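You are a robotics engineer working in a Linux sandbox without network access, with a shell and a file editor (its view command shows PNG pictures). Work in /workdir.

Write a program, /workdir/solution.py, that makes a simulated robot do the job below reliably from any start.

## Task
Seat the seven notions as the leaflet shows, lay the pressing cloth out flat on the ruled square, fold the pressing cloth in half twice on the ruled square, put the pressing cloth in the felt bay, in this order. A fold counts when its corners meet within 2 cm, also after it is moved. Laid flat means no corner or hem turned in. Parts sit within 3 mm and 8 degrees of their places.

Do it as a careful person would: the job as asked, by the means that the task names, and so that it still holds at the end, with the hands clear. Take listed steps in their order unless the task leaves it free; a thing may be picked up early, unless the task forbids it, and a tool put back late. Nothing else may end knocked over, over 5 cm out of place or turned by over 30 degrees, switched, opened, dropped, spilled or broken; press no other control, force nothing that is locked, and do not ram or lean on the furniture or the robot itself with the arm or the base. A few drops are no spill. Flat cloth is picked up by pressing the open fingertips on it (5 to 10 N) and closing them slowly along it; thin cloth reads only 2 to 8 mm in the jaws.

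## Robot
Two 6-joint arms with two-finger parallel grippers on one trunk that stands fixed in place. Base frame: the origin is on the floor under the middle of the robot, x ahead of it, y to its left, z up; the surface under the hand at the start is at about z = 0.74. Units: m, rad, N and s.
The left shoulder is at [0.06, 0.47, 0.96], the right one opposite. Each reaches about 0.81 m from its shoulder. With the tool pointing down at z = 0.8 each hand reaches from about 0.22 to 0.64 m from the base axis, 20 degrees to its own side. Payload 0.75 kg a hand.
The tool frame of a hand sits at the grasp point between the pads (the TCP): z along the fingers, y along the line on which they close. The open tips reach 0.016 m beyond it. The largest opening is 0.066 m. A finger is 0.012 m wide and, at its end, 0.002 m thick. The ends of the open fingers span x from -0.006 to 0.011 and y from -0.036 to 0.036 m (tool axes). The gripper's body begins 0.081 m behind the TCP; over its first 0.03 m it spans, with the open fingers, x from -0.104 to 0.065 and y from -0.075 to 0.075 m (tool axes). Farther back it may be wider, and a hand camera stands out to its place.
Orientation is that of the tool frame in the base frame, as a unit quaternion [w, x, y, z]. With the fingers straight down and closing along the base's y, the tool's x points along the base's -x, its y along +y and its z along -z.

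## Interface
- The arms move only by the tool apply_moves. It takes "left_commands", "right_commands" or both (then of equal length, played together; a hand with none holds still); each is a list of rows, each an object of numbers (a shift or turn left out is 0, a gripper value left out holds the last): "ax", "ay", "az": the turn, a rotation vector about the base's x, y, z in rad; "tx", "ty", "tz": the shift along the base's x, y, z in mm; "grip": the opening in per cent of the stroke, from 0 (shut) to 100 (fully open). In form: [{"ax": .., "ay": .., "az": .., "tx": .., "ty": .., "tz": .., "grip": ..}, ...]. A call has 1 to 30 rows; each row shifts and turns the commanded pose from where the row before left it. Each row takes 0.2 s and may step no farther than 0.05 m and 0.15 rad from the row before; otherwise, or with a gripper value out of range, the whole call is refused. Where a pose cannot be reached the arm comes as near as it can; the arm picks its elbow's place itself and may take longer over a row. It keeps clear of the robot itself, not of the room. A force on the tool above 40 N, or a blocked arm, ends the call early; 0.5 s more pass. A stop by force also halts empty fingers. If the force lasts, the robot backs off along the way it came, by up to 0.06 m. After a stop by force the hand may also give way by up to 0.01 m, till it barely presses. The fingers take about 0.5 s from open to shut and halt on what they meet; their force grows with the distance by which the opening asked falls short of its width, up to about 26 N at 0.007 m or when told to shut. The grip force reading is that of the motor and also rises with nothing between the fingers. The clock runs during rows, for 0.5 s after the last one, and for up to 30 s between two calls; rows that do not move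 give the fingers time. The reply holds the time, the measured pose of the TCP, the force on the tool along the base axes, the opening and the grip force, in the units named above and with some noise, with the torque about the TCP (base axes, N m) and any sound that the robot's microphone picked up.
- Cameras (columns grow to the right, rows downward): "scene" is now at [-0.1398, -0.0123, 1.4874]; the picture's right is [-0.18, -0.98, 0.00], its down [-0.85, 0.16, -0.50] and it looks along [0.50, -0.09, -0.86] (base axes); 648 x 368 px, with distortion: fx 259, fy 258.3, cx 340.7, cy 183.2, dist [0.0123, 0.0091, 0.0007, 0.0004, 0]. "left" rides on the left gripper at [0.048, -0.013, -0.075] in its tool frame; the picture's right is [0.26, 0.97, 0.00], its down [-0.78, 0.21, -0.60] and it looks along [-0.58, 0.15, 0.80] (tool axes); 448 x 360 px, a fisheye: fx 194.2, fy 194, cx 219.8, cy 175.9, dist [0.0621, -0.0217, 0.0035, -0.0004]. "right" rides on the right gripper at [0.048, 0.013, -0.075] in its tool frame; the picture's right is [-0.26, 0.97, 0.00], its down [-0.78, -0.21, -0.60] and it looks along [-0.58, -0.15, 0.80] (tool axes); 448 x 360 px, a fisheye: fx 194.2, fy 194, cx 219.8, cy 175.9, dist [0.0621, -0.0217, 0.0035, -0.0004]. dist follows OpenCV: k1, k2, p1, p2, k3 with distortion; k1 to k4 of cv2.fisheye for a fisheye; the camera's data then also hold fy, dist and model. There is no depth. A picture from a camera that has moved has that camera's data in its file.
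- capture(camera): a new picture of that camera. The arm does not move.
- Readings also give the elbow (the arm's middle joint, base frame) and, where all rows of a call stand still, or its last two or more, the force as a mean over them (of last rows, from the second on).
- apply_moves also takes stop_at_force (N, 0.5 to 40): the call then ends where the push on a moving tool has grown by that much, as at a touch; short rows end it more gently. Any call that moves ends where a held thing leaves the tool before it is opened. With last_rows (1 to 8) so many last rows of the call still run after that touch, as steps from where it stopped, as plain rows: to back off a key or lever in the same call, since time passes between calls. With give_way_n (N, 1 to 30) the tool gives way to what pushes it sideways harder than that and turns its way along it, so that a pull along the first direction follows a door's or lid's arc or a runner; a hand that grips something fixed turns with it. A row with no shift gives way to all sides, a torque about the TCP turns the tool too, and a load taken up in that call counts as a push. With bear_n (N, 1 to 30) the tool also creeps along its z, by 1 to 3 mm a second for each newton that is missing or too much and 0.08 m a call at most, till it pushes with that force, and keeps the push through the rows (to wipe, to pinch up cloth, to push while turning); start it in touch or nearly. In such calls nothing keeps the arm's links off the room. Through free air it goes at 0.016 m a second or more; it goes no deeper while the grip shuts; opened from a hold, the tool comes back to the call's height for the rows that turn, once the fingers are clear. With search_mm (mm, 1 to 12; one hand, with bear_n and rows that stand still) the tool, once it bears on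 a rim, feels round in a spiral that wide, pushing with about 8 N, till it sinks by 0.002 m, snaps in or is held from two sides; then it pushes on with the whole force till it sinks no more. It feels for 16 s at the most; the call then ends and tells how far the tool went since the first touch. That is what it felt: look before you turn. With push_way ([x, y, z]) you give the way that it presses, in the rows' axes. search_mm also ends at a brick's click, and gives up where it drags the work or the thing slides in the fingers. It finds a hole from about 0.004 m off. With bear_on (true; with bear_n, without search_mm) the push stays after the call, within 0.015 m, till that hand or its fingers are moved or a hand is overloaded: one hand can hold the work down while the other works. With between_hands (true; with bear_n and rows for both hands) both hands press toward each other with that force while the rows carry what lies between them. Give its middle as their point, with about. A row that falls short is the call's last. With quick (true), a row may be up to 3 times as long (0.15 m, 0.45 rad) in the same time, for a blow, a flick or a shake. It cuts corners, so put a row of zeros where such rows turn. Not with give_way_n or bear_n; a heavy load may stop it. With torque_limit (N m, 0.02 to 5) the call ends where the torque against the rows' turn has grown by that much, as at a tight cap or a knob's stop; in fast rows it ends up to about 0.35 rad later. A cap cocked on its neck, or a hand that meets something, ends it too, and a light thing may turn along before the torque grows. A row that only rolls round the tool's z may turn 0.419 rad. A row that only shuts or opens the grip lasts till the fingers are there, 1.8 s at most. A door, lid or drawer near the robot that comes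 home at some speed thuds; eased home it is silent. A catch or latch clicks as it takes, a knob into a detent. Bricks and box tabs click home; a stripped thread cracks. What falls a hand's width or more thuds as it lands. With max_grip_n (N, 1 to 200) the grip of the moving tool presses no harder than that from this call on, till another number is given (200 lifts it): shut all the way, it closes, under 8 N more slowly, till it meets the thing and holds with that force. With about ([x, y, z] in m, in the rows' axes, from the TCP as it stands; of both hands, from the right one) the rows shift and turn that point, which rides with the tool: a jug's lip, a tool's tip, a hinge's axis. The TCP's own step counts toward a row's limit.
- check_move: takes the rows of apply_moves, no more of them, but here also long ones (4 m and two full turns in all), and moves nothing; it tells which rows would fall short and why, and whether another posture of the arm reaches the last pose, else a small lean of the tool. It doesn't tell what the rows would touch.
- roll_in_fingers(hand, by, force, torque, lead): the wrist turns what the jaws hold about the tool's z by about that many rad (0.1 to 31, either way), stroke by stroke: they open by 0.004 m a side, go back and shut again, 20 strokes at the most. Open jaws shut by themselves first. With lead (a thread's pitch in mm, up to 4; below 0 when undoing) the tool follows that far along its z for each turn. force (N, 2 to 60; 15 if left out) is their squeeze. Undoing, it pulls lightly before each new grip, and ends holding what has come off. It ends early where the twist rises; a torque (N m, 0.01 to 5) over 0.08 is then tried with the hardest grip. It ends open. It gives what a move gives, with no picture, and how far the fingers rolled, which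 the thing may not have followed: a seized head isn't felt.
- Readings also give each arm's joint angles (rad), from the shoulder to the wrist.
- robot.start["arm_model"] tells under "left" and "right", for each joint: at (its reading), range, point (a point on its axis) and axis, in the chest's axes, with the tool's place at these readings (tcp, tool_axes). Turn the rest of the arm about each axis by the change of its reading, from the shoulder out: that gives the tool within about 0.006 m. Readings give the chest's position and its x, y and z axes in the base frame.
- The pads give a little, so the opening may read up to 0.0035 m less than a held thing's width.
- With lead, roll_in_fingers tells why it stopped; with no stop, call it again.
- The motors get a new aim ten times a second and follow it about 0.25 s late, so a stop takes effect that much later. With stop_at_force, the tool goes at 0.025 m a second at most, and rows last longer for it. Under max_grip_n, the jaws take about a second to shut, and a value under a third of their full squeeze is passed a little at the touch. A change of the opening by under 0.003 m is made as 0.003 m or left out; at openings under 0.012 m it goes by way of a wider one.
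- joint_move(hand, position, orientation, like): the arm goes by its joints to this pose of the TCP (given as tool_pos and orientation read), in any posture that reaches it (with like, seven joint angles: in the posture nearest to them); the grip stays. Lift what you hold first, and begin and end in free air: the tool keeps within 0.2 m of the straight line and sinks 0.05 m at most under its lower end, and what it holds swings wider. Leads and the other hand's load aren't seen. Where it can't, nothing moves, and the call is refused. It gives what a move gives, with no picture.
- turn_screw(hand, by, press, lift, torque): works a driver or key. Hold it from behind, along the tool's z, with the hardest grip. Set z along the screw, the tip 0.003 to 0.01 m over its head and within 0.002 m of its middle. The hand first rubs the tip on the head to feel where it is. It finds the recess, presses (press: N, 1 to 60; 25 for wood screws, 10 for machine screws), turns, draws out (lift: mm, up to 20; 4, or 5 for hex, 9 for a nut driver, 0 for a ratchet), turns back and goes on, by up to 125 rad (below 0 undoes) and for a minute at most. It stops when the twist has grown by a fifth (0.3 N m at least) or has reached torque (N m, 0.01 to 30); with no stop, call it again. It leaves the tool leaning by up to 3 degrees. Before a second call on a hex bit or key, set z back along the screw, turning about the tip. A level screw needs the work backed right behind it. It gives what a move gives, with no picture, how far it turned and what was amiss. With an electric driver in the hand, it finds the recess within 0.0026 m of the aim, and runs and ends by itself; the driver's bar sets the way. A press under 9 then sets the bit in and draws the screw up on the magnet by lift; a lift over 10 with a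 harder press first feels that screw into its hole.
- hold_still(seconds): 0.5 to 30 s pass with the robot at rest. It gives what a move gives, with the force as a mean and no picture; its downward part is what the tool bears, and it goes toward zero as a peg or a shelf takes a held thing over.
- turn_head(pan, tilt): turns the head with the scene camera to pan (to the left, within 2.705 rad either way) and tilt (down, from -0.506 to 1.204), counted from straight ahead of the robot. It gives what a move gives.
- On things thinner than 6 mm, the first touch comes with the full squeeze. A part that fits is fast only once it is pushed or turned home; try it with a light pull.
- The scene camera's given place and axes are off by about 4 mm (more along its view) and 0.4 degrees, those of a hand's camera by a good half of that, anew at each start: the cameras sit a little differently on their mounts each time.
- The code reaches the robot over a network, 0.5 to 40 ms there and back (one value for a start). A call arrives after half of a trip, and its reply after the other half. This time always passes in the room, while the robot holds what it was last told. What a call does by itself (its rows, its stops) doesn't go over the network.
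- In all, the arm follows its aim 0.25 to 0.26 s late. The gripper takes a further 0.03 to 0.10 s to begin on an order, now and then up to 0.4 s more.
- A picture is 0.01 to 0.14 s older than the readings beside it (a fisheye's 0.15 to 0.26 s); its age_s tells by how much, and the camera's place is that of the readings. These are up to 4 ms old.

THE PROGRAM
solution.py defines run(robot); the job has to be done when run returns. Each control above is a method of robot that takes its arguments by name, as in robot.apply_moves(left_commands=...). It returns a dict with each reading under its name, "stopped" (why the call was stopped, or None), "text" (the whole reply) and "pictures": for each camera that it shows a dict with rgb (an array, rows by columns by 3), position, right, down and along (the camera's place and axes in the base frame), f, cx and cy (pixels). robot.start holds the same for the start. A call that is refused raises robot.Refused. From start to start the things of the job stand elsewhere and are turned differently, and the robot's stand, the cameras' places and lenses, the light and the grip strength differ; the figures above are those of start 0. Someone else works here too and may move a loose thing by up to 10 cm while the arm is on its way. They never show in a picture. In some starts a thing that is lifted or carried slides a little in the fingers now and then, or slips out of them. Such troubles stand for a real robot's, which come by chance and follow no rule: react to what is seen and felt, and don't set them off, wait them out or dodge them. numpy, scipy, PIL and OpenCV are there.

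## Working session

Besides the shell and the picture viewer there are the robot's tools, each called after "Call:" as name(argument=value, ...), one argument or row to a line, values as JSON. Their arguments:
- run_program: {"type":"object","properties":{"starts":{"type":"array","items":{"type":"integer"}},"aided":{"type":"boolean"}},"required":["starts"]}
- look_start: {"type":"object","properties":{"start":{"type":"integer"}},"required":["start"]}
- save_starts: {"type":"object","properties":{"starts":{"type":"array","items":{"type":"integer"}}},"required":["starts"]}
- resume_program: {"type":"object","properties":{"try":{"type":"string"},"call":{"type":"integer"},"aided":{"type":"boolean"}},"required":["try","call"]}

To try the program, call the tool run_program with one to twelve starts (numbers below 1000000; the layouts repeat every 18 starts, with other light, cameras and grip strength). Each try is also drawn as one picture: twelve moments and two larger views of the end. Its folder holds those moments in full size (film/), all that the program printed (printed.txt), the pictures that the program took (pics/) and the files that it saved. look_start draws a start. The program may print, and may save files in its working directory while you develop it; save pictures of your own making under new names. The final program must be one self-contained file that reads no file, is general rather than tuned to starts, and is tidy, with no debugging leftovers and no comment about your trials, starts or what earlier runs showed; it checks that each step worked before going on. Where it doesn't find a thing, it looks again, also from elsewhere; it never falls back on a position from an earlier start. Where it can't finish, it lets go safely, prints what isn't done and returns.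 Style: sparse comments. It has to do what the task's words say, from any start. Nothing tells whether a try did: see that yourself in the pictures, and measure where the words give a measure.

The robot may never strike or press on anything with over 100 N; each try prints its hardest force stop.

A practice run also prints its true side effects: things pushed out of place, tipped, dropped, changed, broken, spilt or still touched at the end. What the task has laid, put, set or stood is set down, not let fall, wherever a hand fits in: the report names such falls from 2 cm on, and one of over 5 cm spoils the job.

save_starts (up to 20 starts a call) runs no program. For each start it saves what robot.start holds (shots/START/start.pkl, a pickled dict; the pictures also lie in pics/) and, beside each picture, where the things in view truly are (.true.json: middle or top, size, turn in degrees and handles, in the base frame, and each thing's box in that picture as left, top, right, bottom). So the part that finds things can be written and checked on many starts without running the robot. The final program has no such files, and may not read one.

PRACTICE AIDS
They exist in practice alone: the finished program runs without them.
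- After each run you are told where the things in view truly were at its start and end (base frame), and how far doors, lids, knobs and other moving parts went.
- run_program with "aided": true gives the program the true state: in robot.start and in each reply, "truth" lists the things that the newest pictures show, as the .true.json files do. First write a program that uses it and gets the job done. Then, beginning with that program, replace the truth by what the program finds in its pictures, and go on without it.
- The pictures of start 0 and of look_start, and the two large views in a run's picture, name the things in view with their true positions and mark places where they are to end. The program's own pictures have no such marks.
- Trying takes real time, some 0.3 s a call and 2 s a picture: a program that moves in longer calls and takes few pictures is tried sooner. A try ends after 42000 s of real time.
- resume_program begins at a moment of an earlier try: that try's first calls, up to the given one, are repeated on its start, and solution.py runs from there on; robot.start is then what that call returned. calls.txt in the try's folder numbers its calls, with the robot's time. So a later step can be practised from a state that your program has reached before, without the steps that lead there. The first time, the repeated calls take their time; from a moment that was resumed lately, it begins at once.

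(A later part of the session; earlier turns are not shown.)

View /workdir/view/a.png

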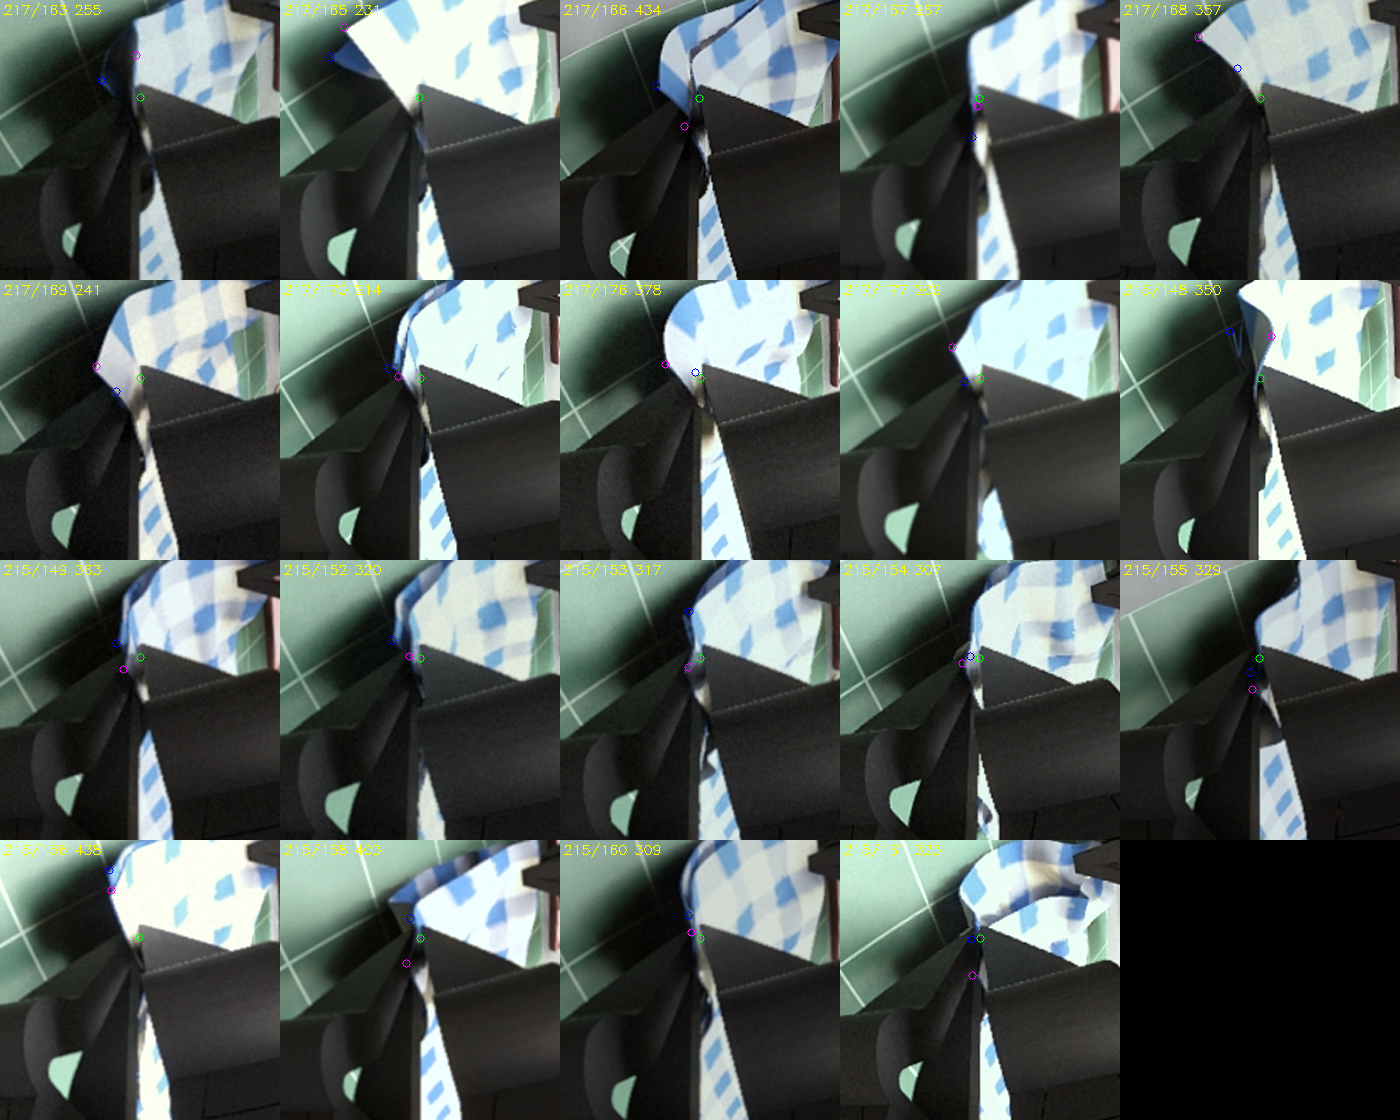

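```bash
cd /workdir; sed -n 130,458p src/g_cloth.py
```

```text
        rig.move({arm: [arm.pose.shifted(away + UP * 0.025), arm.pose.shifted(2 * away + UP * 0.06)] for arm in arms}, 0.015)
        rig.grip(dict.fromkeys(arms, 0.0))
        arms = [arm for arm in arms if holds_cloth(arm)]
        if not arms:
            return
        rig.move({arm: arm.pose.shifted(-2 * away - UP * 0.055) for arm in arms}, 0.015)


def put_down(rig):
    """Lowers whatever cloth the hands hold and lets go of it."""
    arms = [arm for arm in rig.arms if arm.width < 0.014]
    low = {arm: arm.pose.shifted(UP * (TABLE + 0.025 - tip_of(arm)[2])) for arm in arms if holds_cloth(arm)}
    low = {arm: pose for arm, pose in low.items() if pose.p[2] < arm.pose.p[2] and pose(hand_points(0))[:, 2].min() > TABLE + 0.015}
    if low:
        rig.move(low, 0.015)
    if arms:
        release_cloth(rig, arms)


def slide(rig, route):
    """Draws the cloth along under a fingertip, with the arm that gets farthest and pulls rather than pushes."""
    def ease(arm):
        points = np.linspace(route[0], route[-1], 12)
        reached = len(list(itertools.takewhile(lambda p: can_touch(arm, p), points)))
        return reached - length(arm.lean_to_reach(route[-1] + UP * TIP))

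    arm = max(rig.arms, key=ease)
    if can_touch(arm, route[0]):
        rig.make_way(arm)
        if put_finger(rig, arm, route[0]):
            stroke(rig, arm, route)
        lift(rig, arm)


def shift_cloth(rig, local, shift):
    """Slides the cloth, known by points on it in the mat's frame, by its leading side."""
    across = np.abs((local - local.mean(0)) @ [shift[1], -shift[0]]) / length(shift)
    depth = local @ unit(shift)
    lane = across < max(0.03, across.min() + 0.01)
    start = local[lane & (depth > depth[lane].max() - 0.025)].mean(0) - 0.008 * unit(shift)
    end = np.clip(start + shift, [-0.17, 2 * rig.cloth_y - 0.17], [0.16, 0.2])
    gate = [[0.09, 0.15]] if start[1] > 0.22 else []
    slide(rig, [rig.mat([x, y, 0]) for x, y in [start] + gate + [end]])


def shift_corner(rig, corner, shift):
    """Slides a corner by the point nearest to it that a fingertip reaches."""
    spots = [at_height(corner.p + depth * corner.inward, TABLE) for depth in np.arange(0.04, 0.14, 0.01)]
    start = next((p for p in spots if any(can_touch(arm, p) for arm in rig.arms)), spots[-1])
    slide(rig, [start, start + shift])


def shake_out(rig, spots):
    """Pinches the cloth up at the first of these spots that a hand gets to and lays it trailing on the ruled square."""
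    for spot, arm in itertools.product(spots, rig.arms[::-1]):
        pose = pinch_pose(arm, spot, 0.0, 0.04, surroundings(rig), 1.5)
        if pose is not None:
            hover(rig, {arm: pose})
            look_on_mat(rig, arm)
            if pinch(rig, {arm: pose}, 0.04):
                route = [cloth_place(rig)([0, arm.side * y, z]) for y, z in ((-0.1, 0.36), (-0.04, 0.25), (0.13, 0.02))]
                rig.move({arm: [arm.over(p) for p in [spot + UP * 0.36] + route]}, 0.018)
            release_cloth(rig, [arm])
            return
    raise Failed("the cloth lies where the fingers do not get to it")


def bring_onto_mat(rig, middle, within):
    for _ in range(8):
        cloth = survey(rig)
        checks = find_checks(cloth.view, rig.mat)
        if checks is not None and rig.tray.local(checks.mean(0))[1] < 0.125:
            spots = sorted(checks, key=lambda p: length(p - rig.tray(BAY)))
            shake_out(rig, [at_height(p, rig.tray.p[2]) for p in spots[::20]])
        elif checks is not None:
            local = rig.mat.local(checks)[:, :2]
            shift = np.add(middle, [0, rig.cloth_y]) - (local.min(0) + local.max(0)) / 2
            if length(shift) < within:
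                return cloth
            shift_cloth(rig, local, shift * (1 + 0.015 / length(shift)))
    raise Failed("the cloth could not be brought onto the ruled square")


def held_at(rig, x, z, inward, slack):
    """Both hands with a hem, x ahead of the middle of the ruled square and z above it.

    inward is the angle from the x axis at which the diagonals run into the cloth from the held corners.
    """
    poses = {}
    for arm in rig.arms:
        p = rig.mat([x, rig.cloth_y + arm.side * (CLOTH / 2 - arm.inset - slack), z])
        lean = arm.lean_to_reach(p + UP * 0.01, REACH + 0.005)
        lean = lean if length(lean) > 0.25 else 0.25 * heading(arm.outward(p))[:2]
        yaw = arm.outward(p) + np.clip(wrap(arm.twist - arm.side * inward - arm.outward(p)), -1.6, 1.6)
        R = tool_axes(yaw, lean)
        poses[arm] = Pose(p - R @ [0, 0, TIP - 0.004], R)
    return poses


def carry_hem(rig, stations, step=0.018):
    stations = [held_at(rig, *station) for station in stations]
    return rig.move({arm: [station[arm] for station in stations] for arm in rig.arms}, step)


def choose_pair(rig, cloth):
    """Two points of the outline for the left and right hand, and the shift that brings both within reach.

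    Neighbouring corners come first. Cloth that has been handled is doubled on the side by which it hung, so that
    side comes last, and chance keeps a choice that did not help from being made for ever.
    """
    solids, options = surroundings(rig), []
    room = max(0.0, rig.mat.local(cloth.plan.points[cloth.mask])[:, 0].min(initial=0) + 0.21)
    shifts = [shift for shift in lattice(*[np.arange(-3, 4) * 0.03] * 2, [0]) if shift[0] >= -room]
    for pair in itertools.permutations(cloth.corners()[:6], 2):
        a, b = pair
        span = length(a.p - b.p)
        if not 0.06 < span < CLOTH + 0.02 or a.p[1] < b.p[1] - 0.04:
            continue
        doubt = a.misfit + b.misfit + (0 if a.next_to(b) else 0.7 + 3 * abs(span - 0.27)) + 0.6 * (way_to_lay(a, b) < 0)
        doubt += 2.5 * max(0.0, 0.3 - (a.p[1] - b.p[1]) / span)
        if rig.folded_side is not None:
            side = unit((a.p + b.p) / 2 - cloth.plan.points[cloth.mask].mean(0))
            doubt += 4 * abs(span - 0.28) + max(0.0, side @ rig.folded_side) ** 4 + 0.6 * CHANCE.random()
        for shift in sorted(shifts, key=lambda shift: length(shift) + abs(shift @ unit(a.p - b.p))):
            moved = [Corner(corner.p + shift, corner.hems, corner.blue, corner.misfit) for corner in pair]
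            if length(shift) and any((np.abs(rig.mat.local(c.p)[:2]) > MAT / 2 - 0.02).any() for c in moved):
                continue
            poses = [corner_pose(arm, corner, way_to_lay(a, b), solids) for arm, corner in zip(rig.arms, moved)]
            if None not in poses:
                options.append((doubt + poses[0].cost + poses[1].cost + 6 * length(shift), a, b, shift))
                break
    return min(options, key=lambda option: option[0])[1:] if options else None


def take_corner(rig, arm, corner, way, solids):
    for width in [0.05] * 4 if rig.folded_side is None else (0.035, 0.039, 0.044, 0.05):
        pose = corner_pose(arm, corner, way, solids) or arm.over(at_height(corner.p, TABLE + TIP))
        hover(rig, {arm: pose})
        seen = corner_near(rig, arm, corner.p, 0.09)
        if seen is None:
            return False
        moved, corner = length(seen.p - corner.p), seen
        pose = corner_pose(arm, corner, way, solids)
        if moved > 0.035:
            continue
        if pose is None:
            return False
        if pinch(rig, {arm: pose}, width if corner.folds_diagonally else min(width, 0.044)):
            arm.twist = yaw_and_lean(pose.R)[0] - bearing(corner.inward)
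            arm.inset = 0.025 if corner.folds_diagonally else 0.041
            return True
    return False


def crowded(rig, a, b, way):
    """Whether the hand on one of these corners would be in the way of the other."""
    left, right = (corner_pose(arm, corner, way, surroundings(rig)) for arm, corner in zip(rig.arms, (a, b)))
    if left is None or right is None or length(a.p - b.p) < (0.21 if a.p[1] - b.p[1] < 0.06 else 0.245):
        return True
    return min(apart(left.shifted(UP * z), right, OPENING) for z in np.linspace(-0.1, 0.1, 5)) < 0.015


def take_two_corners(rig, a, b, way):
    """Takes the corners one after the other and lifts the first to its hand's side, early if the other needs the room."""
    def lift_aside():
        if length(a.p - b.p) < 0.235 or a.p[1] - b.p[1] < 0.19:
            rig.move({first: [first.over(p + UP * 0.06, yaw_and_lean(first.pose.R)[0]) for p in (own.p, aside)]}, 0.015)

    orders = []
    for (first, own), (second, other) in itertools.permutations(zip(rig.arms, (a, b))):
        orders.append((other.p + 0.235 * unit(unit(own.p - other.p) + [0, 1.2 * first.side, 0]), first, own, second, other))
    aside, first, own, second, other = min(orders, key=lambda order: length(order[0] - rig.mat.p))
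    early = crowded(rig, a, b, way)
    if not take_corner(rig, first, own, way, surroundings(rig)):
        return False
    if early:
        lift_aside()
    if not take_corner(rig, second, other, way, surroundings(rig) + hand_solids(first.pose)):
        return False
    if not early:
        lift_aside()
    return all(map(holds_cloth, rig.arms))


def cloth_place(rig):
    """Where the spread cloth is to lie: on the ruled square, with its corners in reach."""
    return rig.mat * flat_pose(max(0.412 - rig.mat.p[0], -0.008), rig.cloth_y, 0, 0)


def draw_along(rig, paths):
    """Presses shut fingertips on the cloth and takes it along these paths."""
    starts = {arm: path[0] for arm, path in paths.items()}
    if any(length(arm.pose.p - start.p) > 0.06 for arm, start in starts.items()):
        hover(rig, starts, 0.0)
    done = press(rig, starts, dict.fromkeys(starts, 0.0)) and rig.play(paths, loads=6.0)
    lift(rig, *paths)
    return done


def lay_out(rig, way):
    """Lets the cloth hang from both hands and lays it down trailing, away from the robot if way is 1."""
    inward = np.pi / 2 + way * np.pi / 4
    start = max(0.21 - rig.mat.p[0], -0.24) if way > 0 else -0.16
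    end = way * rig.mat.local(cloth_place(rig).p)[0] + 0.132
    x = np.clip(rig.mat.local((rig.left.pose.p + rig.right.pose.p) / 2)[0], -0.1, 0.05)
    if not carry_hem(rig, [(x, 0.12, inward, 0.005)]):
        return False
    slack = (CLOTH - rig.left.inset - rig.right.inset - length(tip_of(rig.left) - tip_of(rig.right))) / 2
    if slack > 0.017:
        carry_hem(rig, [(x, 0.12, inward, min(2 * slack, 0.06))])
    else:
        slack = 0.0
    if not carry_hem(rig, [(x, 0.315, inward, slack), (way * start, 0.31, inward, slack)]):
        return False
    rig.pause(1.0)
    path = [(0, 0.285), (0.13, 0.27), (0.25, 0.255), (0.43, 0.22), (0.55, 0.195), (0.71, 0.144), (0.87, 0.082), (0.96, 0.033), (1, 0.01)]
    carry_hem(rig, [(way * (start + t * (end - start)), z, inward, slack) for t, z in path], 0.014)
    return not slack and all(tip_of(arm)[2] < TABLE + 0.04 for arm in rig.arms)


def spread_pinches(rig, way):
    """Lets go of the laid cloth and draws the two pinched corners apart."""
    ahead, left = way * rig.mat.R[:, 0], rig.mat.R[:, 1]
    spots = {arm: at_height(tip_of(arm), TABLE) - 0.012 * ahead for arm in rig.arms}
    release_cloth(rig, rig.arms, 0.01 * ahead)
    paths = {arm: [fingertip(arm, spot + t * 0.016 * arm.side * left) for t in np.linspace(0, 1, 7)] for arm, spot in spots.items()}
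    rig.move({arm: path[0].shifted(UP * 0.045) for arm, path in paths.items()})
    draw_along(rig, paths)


def close_look(rig, arm, corner):
    """The corner as the hand's camera shows it from above."""
    hover(rig, {arm: fingertip(arm, corner.p + 0.01 * corner.inward)})
    return close_map(rig, arm).square_corner(corner) or corner


def sweep_out(rig, arm, corner, pin):
    """Brushes a corner that is turned over outward, while the other hand holds the cloth down."""
    other = rig.right if arm is rig.left else rig.left
    put_finger(rig, other, pin)
    start, end = (corner.p + depth * corner.inward + UP * 0.0035 for depth in (2 * corner.short + 0.025, 0.012))
    pose = fingertip(arm, start)
    rig.go(arm, [pose.shifted(UP * 0.06), pose.shifted(UP * 0.02), pose], 0.02, width=0.013, within=0.001)
    stroke(rig, arm, [start, end], 0, 0.005)
    rig.play({arm: [fingertip(arm, at_height(end, TABLE))] * 4}, loads=np.array([2, 5, 6, 6]))
    lift(rig, arm, other)
    rig.park(other)


def sides_of(corners):
    """The lengths of the near, right, far and left side."""
    return np.array([length(a.p - b.p) for a, b in zip(corners, corners[1:] + corners[:1])])


def middle_of(corners):
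    return at_height(np.mean([corner.p for corner in corners], 0), TABLE)


def lengthwise(corners):
    return unit(corners[2].p + corners[3].p - corners[0].p - corners[1].p)


def square_up(rig, cloth, place, spots, within, angle):
    """Slides flat cloth to its place under two fingertips at these spots of it; False if it lies there already."""
    corners = cloth.sheet()
    now = Pose(middle_of(corners), turn(UP * bearing(lengthwise(corners))))
    twist = now.twist_to(place)
    if length(twist[:2]) < within and abs(twist[5]) < angle:
        return False
    draw_along(rig, {arm: [fingertip(arm, now.nudged(1.1 * t * twist)(np.r_[spot, 0] * (1 + min(0.035, 0.17 * t))))
                           for t in np.linspace(0, 1, 20)] for arm, spot in zip(rig.arms, spots)})
    return True


def smooth(rig):
    """The spread cloth once no corner is turned in; None if brushing does not get it flat."""
    swept, slides = [0] * 4, 0
    while True:
        cloth = survey(rig)
        corners = cloth.sheet()
        if corners is None or cloth.area < 0.86 * CLOTH ** 2:
            return None
        within = 0.025 if cloth.enclosed > 0.93 else 0.01
        if slides < 3 and square_up(rig, cloth, cloth_place(rig), [(0, 0.115), (0, -0.115)], within, 0.12):
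            slides += 1
            continue
        for i in np.argsort([-corner.short for corner in corners]):
            arm, corner = rig.left if i in (0, 3) else rig.right, corners[i]
            if corner.short > 0.008:
                rig.make_way(arm)
                corner = close_look(rig, arm, corner)
            bare = corner.missing > (50e-6, 140e-6, 170e-6, 200e-6)[swept[i]]
            if corner.short > (0.007 if bare else 0.013) + 0.003 * bool(swept[i]):
                break
        else:
            return cloth if cloth.dent(corners) < 0.014 else None
        if swept[i] >= (1 if corner.missing > 0.0009 else 3):
            return None
        swept[i] += 1
        sweep_out(rig, arm, corner, (corners[3 - i].p + corners[i ^ 1].p * 2 + corners[i ^ 2].p * 3) / 6)


def hang_and_lay(rig):
    if rig.folded_side is None:
        cloth = bring_onto_mat(rig, [np.interp(rig.mat.p[0], [0.45, 0.5], [-0.025, -0.045]), -0.02], 0.028)
    else:
        cloth = bring_onto_mat(rig, [0, 0], 0.035)
    if cloth.area > 0.72 * CLOTH ** 2:
        rig.folded_side = None
    for _ in range(3):
        pair = choose_pair(rig, cloth)
        if pair is None:
            shake_out(rig, [at_height(p, TABLE) for p in [c.p + INSET * c.inward for c in cloth.corners()] + list(cloth.rim[::40])])
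            return False
        a, b, shift = pair
        way = way_to_lay(a, b)
        if not length(shift):
            break
        for arm, corner in zip(rig.arms, (a, b)):
            if corner_pose(arm, corner, way, surroundings(rig)) is None:
                shift_corner(rig, corner, shift * 1.3)
        cloth = survey(rig)
    done = take_two_corners(rig, a, b, way) and lay_out(rig, way)
    rig.folded_side = way * rig.mat.R[:, 0]
    if done:
        spread_pinches(rig, way)
    else:
        put_down(rig)
    return done
```

```bash
cd /workdir; grep -n "def look_on_mat" -A22 src/c_mat.py; grep -n "def look_at_tray" -B1 -A16 src/*.py | cut -d- -f3-; grep -n "def find_tray" -A16 src/*.py | cut -d- -f3-;  grep -n "def clear_look" -A14 src/*.py | cut -d- -f3-; grep -n "class Plan" -A24 src/a_geometry.py | cut -d- -f2-
```

```text
89:def look_on_mat(rig, arm):
90-    """A picture whose camera is placed by the mat's ruling, from which the arm learns too."""
91-    view = rig.look(arm)
92-    fit = fit_on_mat(view, rig.mat, arm.pose.p, [0.004] * 3 + [0.02] * 3, [10, 6, 3, 2])
93-    fit.view.sure = fit.good.sum() > 70 and fit.good.sum() > 0.7 * np.isfinite(fit.miss).sum()
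94-    if not fit.view.sure:
95-        view.sure = False
96-        return view
97-    arm.learn(fit.x, fit.info)
98-    return fit.view
99-
100-
101-def white_balance(view, mat):
102-    cells = (np.array(list(itertools.product(range(-4, 4), repeat=2))) + 0.5) / 8
103-    uv = view.project(mat(np.c_[cells * MAT, np.zeros(len(cells))]))
104-    colour = np.median(sample(view.rgb, uv)[sample(view.green, uv) > 0.9], 0)
105-    return MAT_COLOUR * colour[1] / colour
106-
107-
108-def calibrate_scene(rig):
109-    for pan, tilt in ((-0.1, 0.9), (-0.25, 1.0), (0.1, 1.0), (-0.1, 0.75)):
110-        rig.take(rig.robot.turn_head(pan=pan, tilt=tilt))
111-        rig.pause()

src/f_notions.py:249:def look_at_tray(rig, notions, held=None):
    """The view of the right camera with the tray's pose in it, which also checks what the hand holds."""
    view = clear_look(rig, rig.right)
    if held and not check_hold(rig.right, held, view):
        return view, None
    hidden = [held.pose(held.points)] if held else []
    hidden += [notion.pose(notion.points) for notion in notions if notion.seated]
    tray = see_tray(view, rig.tray, hidden)
    if tray is not None:
        rig.tray = flat_pose(0, 0, bearing(tray.R[:, 0]), TABLE + BOARD)
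        rig.tray.p[:2] = (tray([-0.12, 0, 0]) - rig.tray([-0.12, 0, 0]))[:2]
        for notion in notions:
            if notion.seated:
                notion.pose = rig.tray * Pose(notion.seat, np.eye(3))
    return view, tray


src/f_notions.py:266:def find_tray(rig, notions):
    if rig.right.width < 0.002:
        rig.let_go([rig.right], OPENING, 1)
    if not any(look_at_tray(rig, notions)[1] for _ in lookouts(rig, rig.right)):
        raise Failed("the fitting tray was not found")


def off_seat(rig, notion, notions):
    """Where the held notion's foot is from its seat and how much it tilts, with the seat's place; None if unseen."""
    tray = look_at_tray(rig, notions, notion)[1]
    if tray is None:
        return None
    seat = tray(notion.seat)
    return notion.pose.p - seat, length(np.cross(notion.pose.R[:, 2], tray.R[:, 2])), seat


def line_up(rig, notion, notions, yaw, aim):
src/f_notions.py:32:def clear_look(rig, arm):
    view = look_on_mat(rig, arm)
    view.clear = in_clear(view)
    return view


def rise_to(arm, z):
    return arm.pose.shifted(UP * max(0, z - tip_of(arm)[2]))


def lookouts(rig, arm, near=None):
    """Takes the hand to its lookouts one by one, those first that are near a given place."""
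    rig.make_way(arm)
    poses = [arm.over(rig.mat([x, y, z]), yaw) for x, y, z, yaw in LOOKOUTS[arm.name]]
    for pose in poses if near is None else sorted(poses, key=lambda pose: length((pose.p - near)[:2])):
182:class Plan:
    """A level raster seen from above: rows run along x, columns along y."""

    def __init__(self, xs, ys, cell, z=TABLE):
        self.origin, self.cell, self.z = np.array([xs[0], ys[0]]), cell, z
        x, y = np.meshgrid(np.arange(xs[0], xs[1], cell), np.arange(ys[0], ys[1], cell), indexing="ij")
        self.points = np.stack([x, y, np.full_like(x, z)], -1)

    def draw(self, view, image=None):
        return sample(view.rgb if image is None else image, view.project(self.points))

    def index(self, points):
        return ((np.asarray(points)[..., :2] - self.origin) / self.cell)[..., ::-1]

    def point(self, index):
        xy = np.asarray(index, float)[..., ::-1] * self.cell + self.origin
        return np.concatenate([xy, np.full(xy.shape[:-1] + (1,), self.z)], -1)


def segment(a, b, count):
    a, b = np.array(a, float), np.array(b, float)
    points = a + (b - a) * ((np.arange(count) + 0.5) / count)[:, None]
    return points, np.tile(unit(b - a), (count, 1))
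```

```bash
cd /workdir; cat dev.py | head -60; cat > an2.py <<'E'
from dev import *
import glob
ims=[]
for d in sorted(sum([glob.glob(f'runs/{r}_start*') for r in sys.argv[1].split(',')],[])):
    V=views(d[5:])
    for i,v in enumerate(V):
        if v.tag.startswith('scene landing') and 'pressing cloth' in v.truth:
            h=next((u for u in V[i:i+4] if u.tag=='held page'),None)
            if h is None or h.opening<0.0016: continue
            tip=np.array(h.spot); C=np.array(v.truth['pressing cloth']['own_corners'])+v.mat.p-v.truth['ruled square']['top']
            o=np.argsort(C[:,0]); n,fa=C[o[:2]],C[o[2:]]
            m=ClothMap(v,v.mat,0.001,tip[2]-TABLE); ahead=v.mat.R[:,0]; way=v.mat.R[:,1]
            r=[]
            for dy in (-0.008,0.004,0.016):
                q=m.hem_near(tip-0.02*ahead+dy*way,ahead,0.007); r.append(None if q is None else round(1e3*(q-tip)[0]))
            print(d[5:8],d[14:],v.call,'t',(1e3*(n-tip)[:,0]).round(),'mean',(1e3*(n-tip)[:,0]).mean().round(),'len',round(1e3*(fa-tip)[:,0].max()),round(1e3*(fa[:,0].max()-n[:,0].mean())),'hem',r)
            im,pts=zoom(v,tip,0.05,140); im=np.ascontiguousarray(im)
            for c,col in zip(list(n)+[tip],[(255,0,0),(255,0,0),(0,255,0)]):
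                dd=length(v.project(pts)-v.project(c)); y,x=np.unravel_index(dd.argmin(),dd.shape); cv2.circle(im,(int(x),int(y)),2,col,1)
            ims.append(label(im,f'{d[14:]} {v.call}'))
show('a',montage(ims,10,1.0))
E
python3 an2.py 215,217
```

```text
import glob, pickle, json, sys
def source(parts=None):
    return "\n\n".join(open(f).read() for f in sorted(glob.glob('/workdir/src/*.py')) if parts is None or f.split('/')[-1][0] in parts)
exec(compile(source(),'merged','exec'))
open('/workdir/view/merged.py','w').write(source())
from mont import montage
np.set_printoptions(precision=4,suppress=True,linewidth=170)
def loadpic(f):
    p=json.load(open(f[:-4]+'.json')); p['rgb']=cv2.imread(f)[:,:,::-1].copy(); return p
def show(f,rgb): cv2.imwrite('/workdir/view/'+f+'.png',np.ascontiguousarray(np.clip(rgb,0,255).astype(np.uint8)[:,:,::-1]))
def truth(s):
    t={}
    for c in ['scene','left','right']:
        for th in json.load(open(f'/workdir/shots/{s}/pics/000_{c}.true.json'))['things']: t[th['name']]=th
    return t
def shot(s): return pickle.load(open(f'/workdir/shots/{s}/start.pkl','rb'))
def qR(q): return Rotation.from_quat([q[1],q[2],q[3],q[0]]).as_matrix()
def big(rgb,S): return cv2.resize(np.clip(rgb,0,255).astype(np.uint8),None,fx=S,fy=S,interpolation=cv2.INTER_CUBIC)
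def dots(im,uv,S,col=(255,0,0),r=1):
    for u in np.reshape(uv,(-1,2)):
        if np.all(abs(u)<5000): cv2.circle(im,tuple((((u+0.5)*S-0.5)*16).astype(int)),int(r*16),col,-1,cv2.LINE_AA,4)
def views(run):
    L,S=pickle.load(open((glob.glob(f'/workdir/runs/{run}/log.pkl')+glob.glob(f'/workdir/runs/{run}*/log.pkl'))[0],'rb')); out=[]
    for d in L:
        v=View.__new__(View); v.opening=OPENING; v.rgb=cv2.imdecode(np.frombuffer(d['jpg'],np.uint8),1).astype(np.float32)/d.get('scale',1); v.pose=Pose(d['p'],d['R'])
        for k in d:
            if k not in ('p','R','jpg'): setattr(v,k,d[k])
        if 'mount' in d: v.mount=Pose(*d['mount'])
        v.mat=Pose(*d['mat']) if d.get('mat') else Pose(*S[max(S)]['mat']) if S else None
        out.append(v)
    return out
def topview(v,xs,ys,cell,z=TABLE): return Plan(xs,ys,cell,z).draw(v)[::-1,::-1].copy()
def label(im,t):
    im=np.ascontiguousarray(np.clip(im,0,255).astype(np.uint8)); cv2.putText(im,str(t),(3,14),0,0.45,(255,255,0),1); return im
def upright(v): return v.rgb[::-1,::-1] if v.fisheye else v.rgb
def zoom(v,c,half=0.04,n=240):
    z=unit(c-v.pose.p); x=unit(np.cross(z,UP)); y=np.cross(z,x)
    g=np.linspace(-half,half,n); pts=c+g[None,:,None]*x+g[:,None,None]*y
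    return np.clip(cv2.remap(v.rgb,v.project(pts).astype(np.float32),None,cv2.INTER_CUBIC),0,255).astype(np.uint8), pts
def tpos(v,n,key='centre'): return np.array(v.truth[n][key])+v.mat.p-v.truth['ruled square']['top']
NAMES=['blue cotton reel','red cotton reel','black cotton reel','tailors thimble','round tape measure','little pincushion','chalk pen']
215 148 243 t [-18.  -5.] mean -12.0 len 271 283 hem [None, None, None]
215 148 291 t [-21. -15.] mean -18.0 len 263 281 hem [None, None, None]
215 148 348 t [-26. -22.] mean -24.0 len 260 284 hem [None, None, None]
215 149 258 t [-3.  1.] mean -1.0 len 287 288 hem [None, None, None]
215 149 302 t [-16. -12.] mean -14.0 len 279 293 hem [None, None, None]
215 149 361 t [-17. -12.] mean -14.0 len 276 290 hem [None, None, None]
215 152 212 t [-15. -14.] mean -15.0 len 273 288 hem [None, None, None]
215 152 272 t [-13. -10.] mean -11.0 len 279 290 hem [None, None, -33]
215 152 318 t [-17. -15.] mean -16.0 len 276 292 hem [None, None, None]
215 153 222 t [-12. -12.] mean -12.0 len 278 290 hem [None, None, -35]
215 153 269 t [-9. -7.] mean -8.0 len 283 291 hem [None, None, -24]
215 153 315 t [-19. -11.] mean -15.0 len 271 286 hem [None, None, None]
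215 154 210 t [-2. 11.] mean 5.0 len 280 276 hem [None, None, None]
215 154 256 t [-5.  0.] mean -2.0 len 279 282 hem [None, None, None]
215 154 305 t [-13.  -7.] mean -10.0 len 273 283 hem [None, None, None]
215 155 220 t [-19. -17.] mean -18.0 len 278 296 hem [None, None, None]
215 155 279 t [-17. -11.] mean -14.0 len 277 291 hem [None, None, None]
215 155 327 t [-6. -4.] mean -5.0 len 276 281 hem [None, None, None]
215 156 218 t [-24. -20.] mean -22.0 len 276 298 hem [-13, -20, -36]
215 156 436 t [-30. -24.] mean -27.0 len 270 297 hem [None, None, None]
215 158 211 t [-10.  -7.] mean -9.0 len 286 294 hem [None, -27, -28]
215 158 259 t [-12. -12.] mean -12.0 len 281 293 hem [None, None, -29]
215 158 306 t [-22. -17.] mean -20.0 len 271 291 hem [None, None, None]
215 158 354 t [-19. -16.] mean -18.0 len 275 293 hem [-28, -35, -36]
215 158 401 t [-11.  -7.] mean -9.0 len 278 287 hem [None, None, -28]
215 160 262 t [-15.  -9.] mean -12.0 len 277 289 hem [None, None, None]
215 160 307 t [-19. -16.] mean -17.0 len 272 290 hem [None, None, None]
215 161 217 t [-14. -10.] mean -12.0 len 279 291 hem [None, None, -29]
215 161 260 t [-16.  -7.] mean -12.0 len 273 284 hem [None, None, None]
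215 161 321 t [-6.  0.] mean -3.0 len 271 274 hem [None, None, -31]
217 162 196 t [-27. -17.] mean -22.0 len 256 278 hem [None, None, -45]
217 162 256 t [-21. -11.] mean -16.0 len 264 280 hem [None, None, -40]
217 163 253 t [-26. -21.] mean -24.0 len 258 282 hem [None, None, None]
217 165 229 t [-36. -26.] mean -31.0 len 247 278 hem [None, None, -47]
217 166 432 t [-19.  -9.] mean -14.0 len 268 282 hem [None, None, None]
217 167 265 t [-14.  -3.] mean -8.0 len 270 278 hem [None, None, None]
217 168 284 t [-32. -21.] mean -26.0 len 269 296 hem [None, None, None]
217 168 355 t [-31. -18.] mean -24.0 len 259 284 hem [None, None, None]
217 169 239 t [-23. -15.] mean -19.0 len 256 275 hem [None, None, None]
217 170 212 t [-18. -17.] mean -17.0 len 267 285 hem [None, None, -35]
217 176 214 t [-25. -25.] mean -25.0 len 260 285 hem [None, None, None]
217 176 274 t [-34. -30.] mean -32.0 len 257 289 hem [None, None, None]
217 176 331 t [-31. -28.] mean -30.0 len 263 293 hem [None, None, None]
217 176 376 t [-20. -10.] mean -15.0 len 253 268 hem [None, None, None]
217 177 207 t [-22. -10.] mean -16.0 len 265 281 hem [None, None, None]
```

View /workdir/view/a.png

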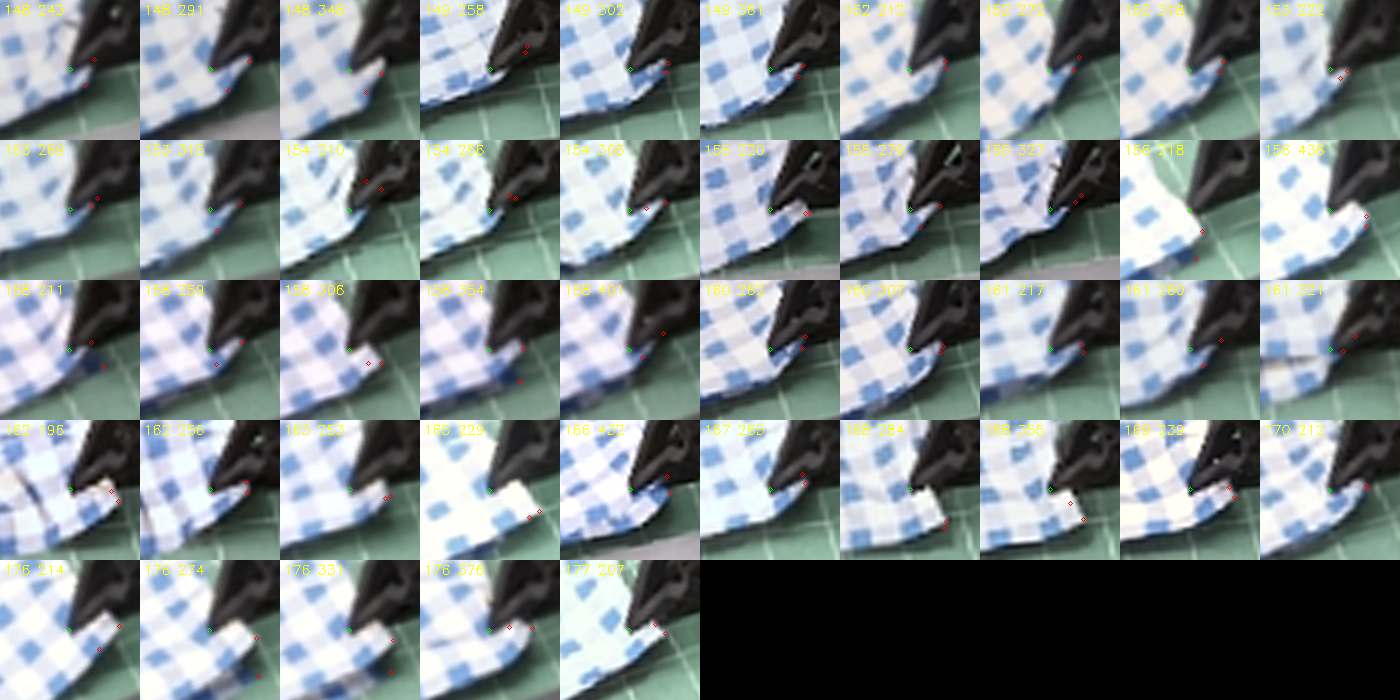

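```bash
cd /workdir; cat > an3.py <<'E'
from dev import *
import glob
R=[]
for d in sorted(sum([glob.glob(f'runs/{r}_start*') for r in sys.argv[1].split(',')],[])):
    V=views(d[5:])
    for i,v in enumerate(V):
        if v.tag.startswith('scene landing') and 'pressing cloth' in v.truth:
            h=next((u for u in V[i:i+4] if u.tag=='held page'),None)
            if h is None or h.opening<0.0016: continue
            tip=np.array(h.spot); C=np.array(v.truth['pressing cloth']['own_corners'])+v.mat.p-v.truth['ruled square']['top']
            o=np.argsort(C[:,0]); n,fa=C[o[:2]],C[o[2:]]
            m=ClothMap(v,v.mat,0.001,tip[2]-TABLE); u=(m.plan.points[m.mask]-tip)
            A=[((u[:,0]<0.004)&(u[:,1]<y1)&(u[:,1]>y0)).sum()/(1e3*(y1-y0)) for y0,y1 in ((-0.035,-0.01),(-0.03,-0.005),(-0.02,0),(-0.04,-0.015))]
            R.append([-1e3*(n-tip)[:,0].mean(),-1e3*(n-tip)[:,0].min(),1e3*(fa-tip)[:,0].max()]+A)
R=np.array(R); np.save('view/R.npy',R)
for k in (0,1):
  for cols in ([],[2],[3],[4],[5],[6],[2,3],[2,4],[2,5]):
    X=np.c_[np.ones(len(R)),R[:,cols]]; w=np.linalg.lstsq(X,R[:,k],rcond=None)[0]; print(k,cols,w.round(2),(R[:,k]-X@w).std().round(1))
print(R[np.argsort(R[:,4])][:,[0,1,4]].round().astype(int).tolist())
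E
python3 an3.py 215,217
```

```text
0 [] [15.45] 7.9
0 [2] [178.61  -0.6 ] 5.6
0 [3] [8.49 0.89] 4.9
0 [4] [6.94 0.73] 4.5
0 [5] [4.24 0.62] 4.2
0 [6] [10.24  1.12] 5.5
0 [2, 3] [55.63 -0.17  0.71] 4.8
0 [2, 4] [38.59 -0.11  0.64] 4.5
0 [2, 5] [42.4  -0.14  0.54] 4.1
1 [] [18.31] 8.1
1 [2] [203.31  -0.68] 5.2
1 [3] [11.13  0.91] 5.0
1 [4] [9.51 0.76] 4.6
1 [5] [6.73 0.64] 4.2
1 [6] [12.95  1.15] 5.6
1 [2, 3] [106.84  -0.34   0.56] 4.6
1 [2, 4] [87.64 -0.28  0.53] 4.3
1 [2, 5] [83.72 -0.27  0.47] 3.9
[[3, 6, 0], [22, 24, 0], [2, 5, 0], [1, 3, 1], [5, 6, 1], [-5, 2, 1], [9, 11, 2], [8, 9, 3], [12, 16, 4], [12, 18, 4], [12, 12, 4], [14, 17, 4], [11, 13, 5], [15, 19, 6], [9, 10, 6], [14, 17, 6], [12, 15, 6], [10, 13, 7], [12, 14, 8], [17, 19, 9], [12, 12, 9], [8, 14, 9], [16, 22, 11], [14, 16, 11], [17, 18, 12], [16, 17, 13], [16, 21, 13], [20, 22, 13], [18, 21, 14], [15, 15, 14], [24, 26, 15], [18, 19, 16], [14, 19, 16], [18, 19, 17], [24, 31, 19], [24, 26, 19], [26, 32, 19], [27, 30, 20], [19, 23, 21], [15, 20, 22], [30, 31, 22], [25, 25, 25], [22, 27, 28], [31, 36, 29], [32, 34, 38]]
```

```bash
cd /workdir; cat > ed1.py <<'E'
from sub import sub
sub('D','''    """The cloth on the ruled square, seen from above; free is the span of y that the trays leave uncovered."""

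    def __init__(self, view, mat, cell=0.0015, height=0.001, free=(-1, 1)):''','''    """The cloth on a green mat of this size, seen from above; free is the span of y that the trays leave uncovered."""

    def __init__(self, view, mat, cell=0.0015, height=0.001, free=(-1, 1), size=MAT):''')
sub('D','(np.abs(local[..., :2]) < MAT / 2 - 0.003)','(np.abs(local[..., :2]) < size / 2 - 0.003)')
sub('D','''def find_checks(''','''def gingham(u, v, blue, width):
    a, b = (stripes(z - BAND * k, width) for z, k in zip((u, v), blue))
    return a * b + 0.2 * (a + b)


def find_checks(''')
sub('D','''            a, b = (stripes(z - BAND * k, soft) for z, k in zip((u, v), blue))
            x, cost = descend(lambda x: misses(x, a * b + 0.2 * (a + b)), np.zeros(6))
            if cost < best.misfit:
                best = Corner(*frame(x), blue, cost)
        return best''','''            pattern = gingham(u, v, blue, soft)
            x, cost = descend(lambda x: misses(x, pattern), np.zeros(6))
            if cost < best.misfit:
                best = Corner(*frame(x), blue, cost)
        return best

    def top_corner(self, guess):
        """The corner of the top layer, found by its checks, with the outer corner of all layers as its tip."""
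        tip = self.outermost(guess.p, guess.inward, 0.06)
        if tip is None:
            return None
        near = self.plan.points[self.mask & (length(self.plan.points - tip) < 0.03)] - tip
        patch, insets = lattice(*[np.arange(0.002, 0.047, 0.003)] * 2), lattice(*[np.arange(-0.003, 0.03, 0.0015)] * 2)
        pattern, options = gingham(*patch.T, guess.blue, 0.002), []
        for angle in np.linspace(-0.28, 0.28, 9):
            hems = guess.hems @ turn(UP * angle)
            outer = tip + np.percentile(near @ hems.T, 1, axis=0) @ hems
            blue = sample(self.blue, self.plan.index(outer + (insets[:, None] + patch) @ hems))
            misfits = 1 - unit(blue - blue.mean(1, keepdims=True) + 1e-6) @ unit(pattern - pattern.mean())
            options.append(Corner(outer + insets[misfits.argmin()] @ hems, hems, guess.blue, misfits.min()))
            options[-1].tip = outer
        return min(options, key=lambda corner: corner.misfit)''')
E
python3 ed1.py; cat > an4.py <<'E'
from dev import *
import glob
ims=[]
for d in sorted(sum([glob.glob(f'runs/{r}_start*') for r in sys.argv[1].split(',')],[])):
    for v in views(d[5:]):
        if v.tag in('z top','z bay'):
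            C=np.array(v.truth['pressing cloth']['own_corners'])+v.mat.p-v.truth['ruled square']['top']
            if v.tag=='z top': m=ClothMap(v,v.mat,0.001,0.004); H=np.array([[-1.,0,0],[0,1,0]])
            else: m=ClothMap(v,Pose(tpos(v,'felt bay','top'),np.eye(3)),0.001,BOARD+0.004,size=BAY_SIZE); H=np.array([[0,-1.,0],[-1,0,0]])
            t=m.top_corner(Corner(C[0],H,(1,1))); f=lambda p:(1e3*(p-C[0])[:2]).round().astype(int)
            print(d[14:],'T',f(t.p),'true',f(C[2]),'O',f(t.tip),'c3',f(C[3]),'mis',round(t.misfit,2),'gap',round(1e3*length(t.p-t.tip)))
            im=np.clip(m.plan.draw(v),0,255).astype(np.uint8); im[~m.mask]//=2; c=m.plan.index(C[0]).round().astype(int); im=big(im[c[1]-50:c[1]+50,c[0]-50:c[0]+50],2)
            for p,col in ((t.p,(255,0,0)),(t.tip,(255,0,255)),(C[2],(0,0,0))): dots(im,m.plan.index(p)-c+50,2,col,2)
            ims.append(label(im[::-1,::-1],d[14:]))
show('a',montage(ims,7,1.0))
E
python3 an4.py 217,219; grep -A1 -h "flat$" runs/217_start16[35]/log.txt | head; grep -n "^BOARD\|^MAT =" src/*.py
```

```text
163 T [ 2 -5] true [-2 -6] O [ 5 -7] c3 [ 5 -7] mis 0.14 gap 3
165 T [12 18] true [ 9 24] O [13  5] c3 [11  4] mis 0.22 gap 14
166 T [-1 -5] true [-5 -4] O [  0 -11] c3 [-22 -12] mis 0.11 gap 6
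167 T [-20 -10] true [-23 -10] O [ -6 -14] c3 [-14 -11] mis 0.27 gap 15
168 T [-7  1] true [-10   1] O [7 0] c3 [4 5] mis 0.27 gap 14
169 T [-11 -10] true [-14 -10] O [ -5 -13] c3 [-7 -9] mis 0.31 gap 6
170 T [  3 -14] true [ -1 -12] O [  1 -13] c3 [ -2 -13] mis 0.1 gap 2
176 T [-22  23] true [-6 16] O [11  6] c3 [2 5] mis 0.27 gap 37
177 T [-5 -3] true [-9 -2] O [-1 -4] c3 [-4 -2] mis 0.15 gap 5
148 T [-4  0] true [-8  0] O [-1  9] c3 [-2  9] mis 0.22 gap 9
148 T [-6  0] true [-5 -2] O [ 2 26] c3 [-4  8] mis 0.15 gap 28
148 T [-6  1] true [-7 -1] O [ 1 26] c3 [-4  8] mis 0.16 gap 26
148 T [-3  4] true [-10  -2] O [11 21] c3 [-10   1] mis 0.29 gap 22
148 T [-4  2] true [-7  1] O [ 8 26] c3 [-7  6] mis 0.16 gap 27
== call 183 t 344.5 flat
    [[152, 150, 11], [-137, 157, 15], [-137, -127, 1], [158, -135, 1]] top 15 []
--
== call 146 t 282.8 flat
    [[163, 129, 8], [-127, 138, 15], [-140, -144, 1], [156, -162, 1]] top 15 []
src/c_mat.py:1:MAT = np.array([0.36, 0.38])
src/e_tray_sight.py:1:BOARD = 0.008
```

View /workdir/view/a.png

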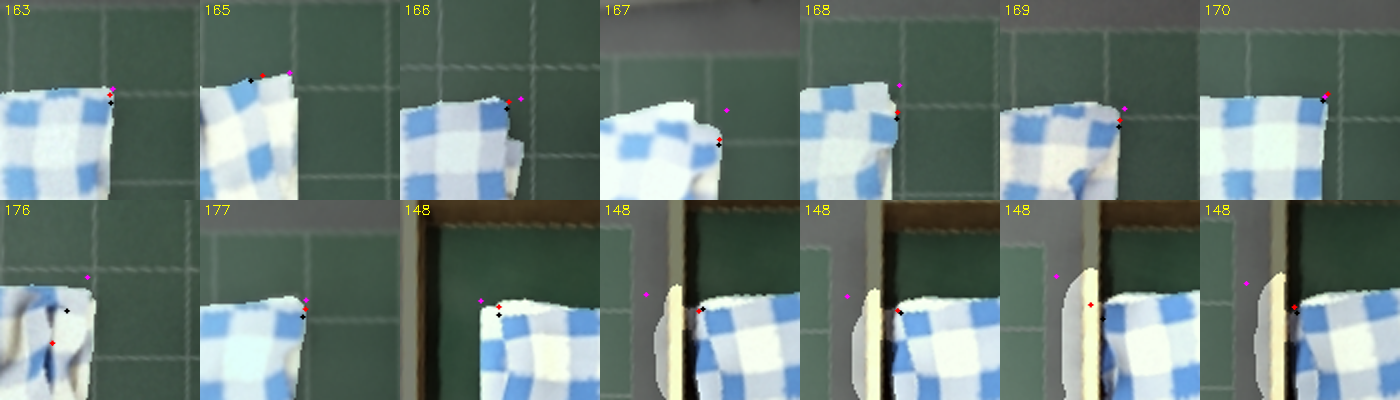

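```bash
cd /workdir; cat > ed2.py <<'E'
from sub import sub
import re
s=open('src/d_cloth_sight.py').read()
s=s[:s.index('    def top_corner')]+'''    def top_corner(self, guess):
        """The corner of the top layer, found by its checks, with the outer corner of all layers as its tip."""
        tip = self.outermost(guess.p, guess.inward, 0.06)
        if tip is None:
            return None
        near = self.plan.points[self.mask & self.on_mat & (length(self.plan.points - tip) < 0.03)] - tip
        outer = tip + np.percentile(near @ guess.hems.T, 0.5, axis=0) @ guess.hems
        patch, insets = lattice(*[np.arange(0, 0.045, 0.003)] * 2), lattice(*[np.arange(0, 0.032, 0.0015)] * 2) @ guess.hems
        pattern, best = gingham(*(patch + 0.0015).T, guess.blue, 0.002), None
        for angle in np.linspace(-0.28, 0.28, 9):
            blue = sample(self.blue, self.plan.index(outer + insets[:, None] + patch @ guess.hems @ turn(UP * angle)))
            misfits = 1 - unit(blue - blue.mean(1, keepdims=True) + 1e-6) @ unit(pattern - pattern.mean())
            if best is None or misfits.min() < best.misfit:
                best = Corner(outer + insets[misfits.argmin()], guess.hems, guess.blue, misfits.min())
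        best.tip = outer
        return best
'''
open('src/d_cloth_sight.py','w').write(s)
sub('D','near = self.plan.points[self.mask & (length(self.plan.points - p) < within)]','near = self.plan.points[self.mask & self.on_mat & (length(self.plan.points - p) < within)]')
sub('G','''def shake_out(rig, spots):
    """Pinches the cloth up at the first of these spots that a hand gets to and lays it trailing on the ruled square."""
    for spot, arm in itertools.product(spots, rig.arms[::-1]):
        pose = pinch_pose(arm, spot, 0.0, 0.04, surroundings(rig), 1.5)
        if pose is not None:
            hover(rig, {arm: pose})
            look_on_mat(rig, arm)
            if pinch(rig, {arm: pose}, 0.04):
                route = [cloth_place(rig)([0, arm.side * y, z]) for y, z in ((-0.1, 0.36), (-0.04, 0.25), (0.13, 0.02))]
                rig.move({arm: [arm.over(p) for p in [spot + UP * 0.36] + route]}, 0.018)''','''ROUTE = ((-0.14, 0.44), (-0.12, 0.3), (-0.04, 0.2), (0.15, 0.02))


def shake_out(rig, spots, ridge=0.0, stray=1.5):
    """Pinches the cloth up at the first of these spots that a hand gets to and lays it trailing on the ruled square."""
    for spot, arm in itertools.product(spots, rig.arms[::-1]):
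        pose = pinch_pose(arm, spot, ridge, 0.04, surroundings(rig), stray)
        if pose is not None:
            hover(rig, {arm: pose})
            look_on_mat(rig, arm)
            if any(pinch(rig, {arm: pose}, width) for width in (0.03, 0.035, 0.04)):
                route = [cloth_place(rig)([0, arm.side * y, z]) for y, z in ROUTE]
                rig.move({arm: [arm.over(p) for p in [at_height((spot + route[0]) / 2, TABLE + 0.36)] + route]}, 0.018)''')
E
python3 ed2.py; grep -n "outermost" src/*.py | cut -c1-140; cat > e81.py <<'E'
def body(robot):
    rig,L,R=resume(robot); H=np.array([-rig.mat.R[:,1],-rig.mat.R[:,0]])
    p=at_height(own(rig)[0],TABLE); t=look_down(rig,p,rig.mat.R[:,0],0.004).top_corner(Corner(p,H,(1,1))); print(mm(t.p),mm(t.tip),mm(own(rig)[2]))
    shake_out(rig,[at_height(t.p+INSET*t.inward,TABLE)],bearing(t.inward),0.45); rig.folded_side=None
    survey(rig); DEV('shaken'); mark(rig,'shaken')
    for k in range(3):
        r=hang_and_lay(rig); c=survey(rig); DEV(f'laid {r} {c.area/0.09:.2f}')
        if c.area>0.86*0.09: break
E
./p.sh e81.py 209_start148 'Q=0'
```

```text
src/d_cloth_sight.py:133:        """The corner with the outline's outermost point near it and the area that the cloth leaves bare there."""
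src/d_cloth_sight.py:143:    def outermost(self, p, inward, within):
src/d_cloth_sight.py:223:        tip = self.outermost(guess.p, guess.inward, 0.06)
src/h_fold.py:202:            tip = close_map(self.rig, arm).outermost(edges[arm] - self.FROM_END * self.ahead, unit(2 * self.ahead + way), 
src/i_job.py:37:    seen = close_map(rig, arm, 0.006).outermost(edge - 0.025 * grip.ahead, left, 0.02)
```

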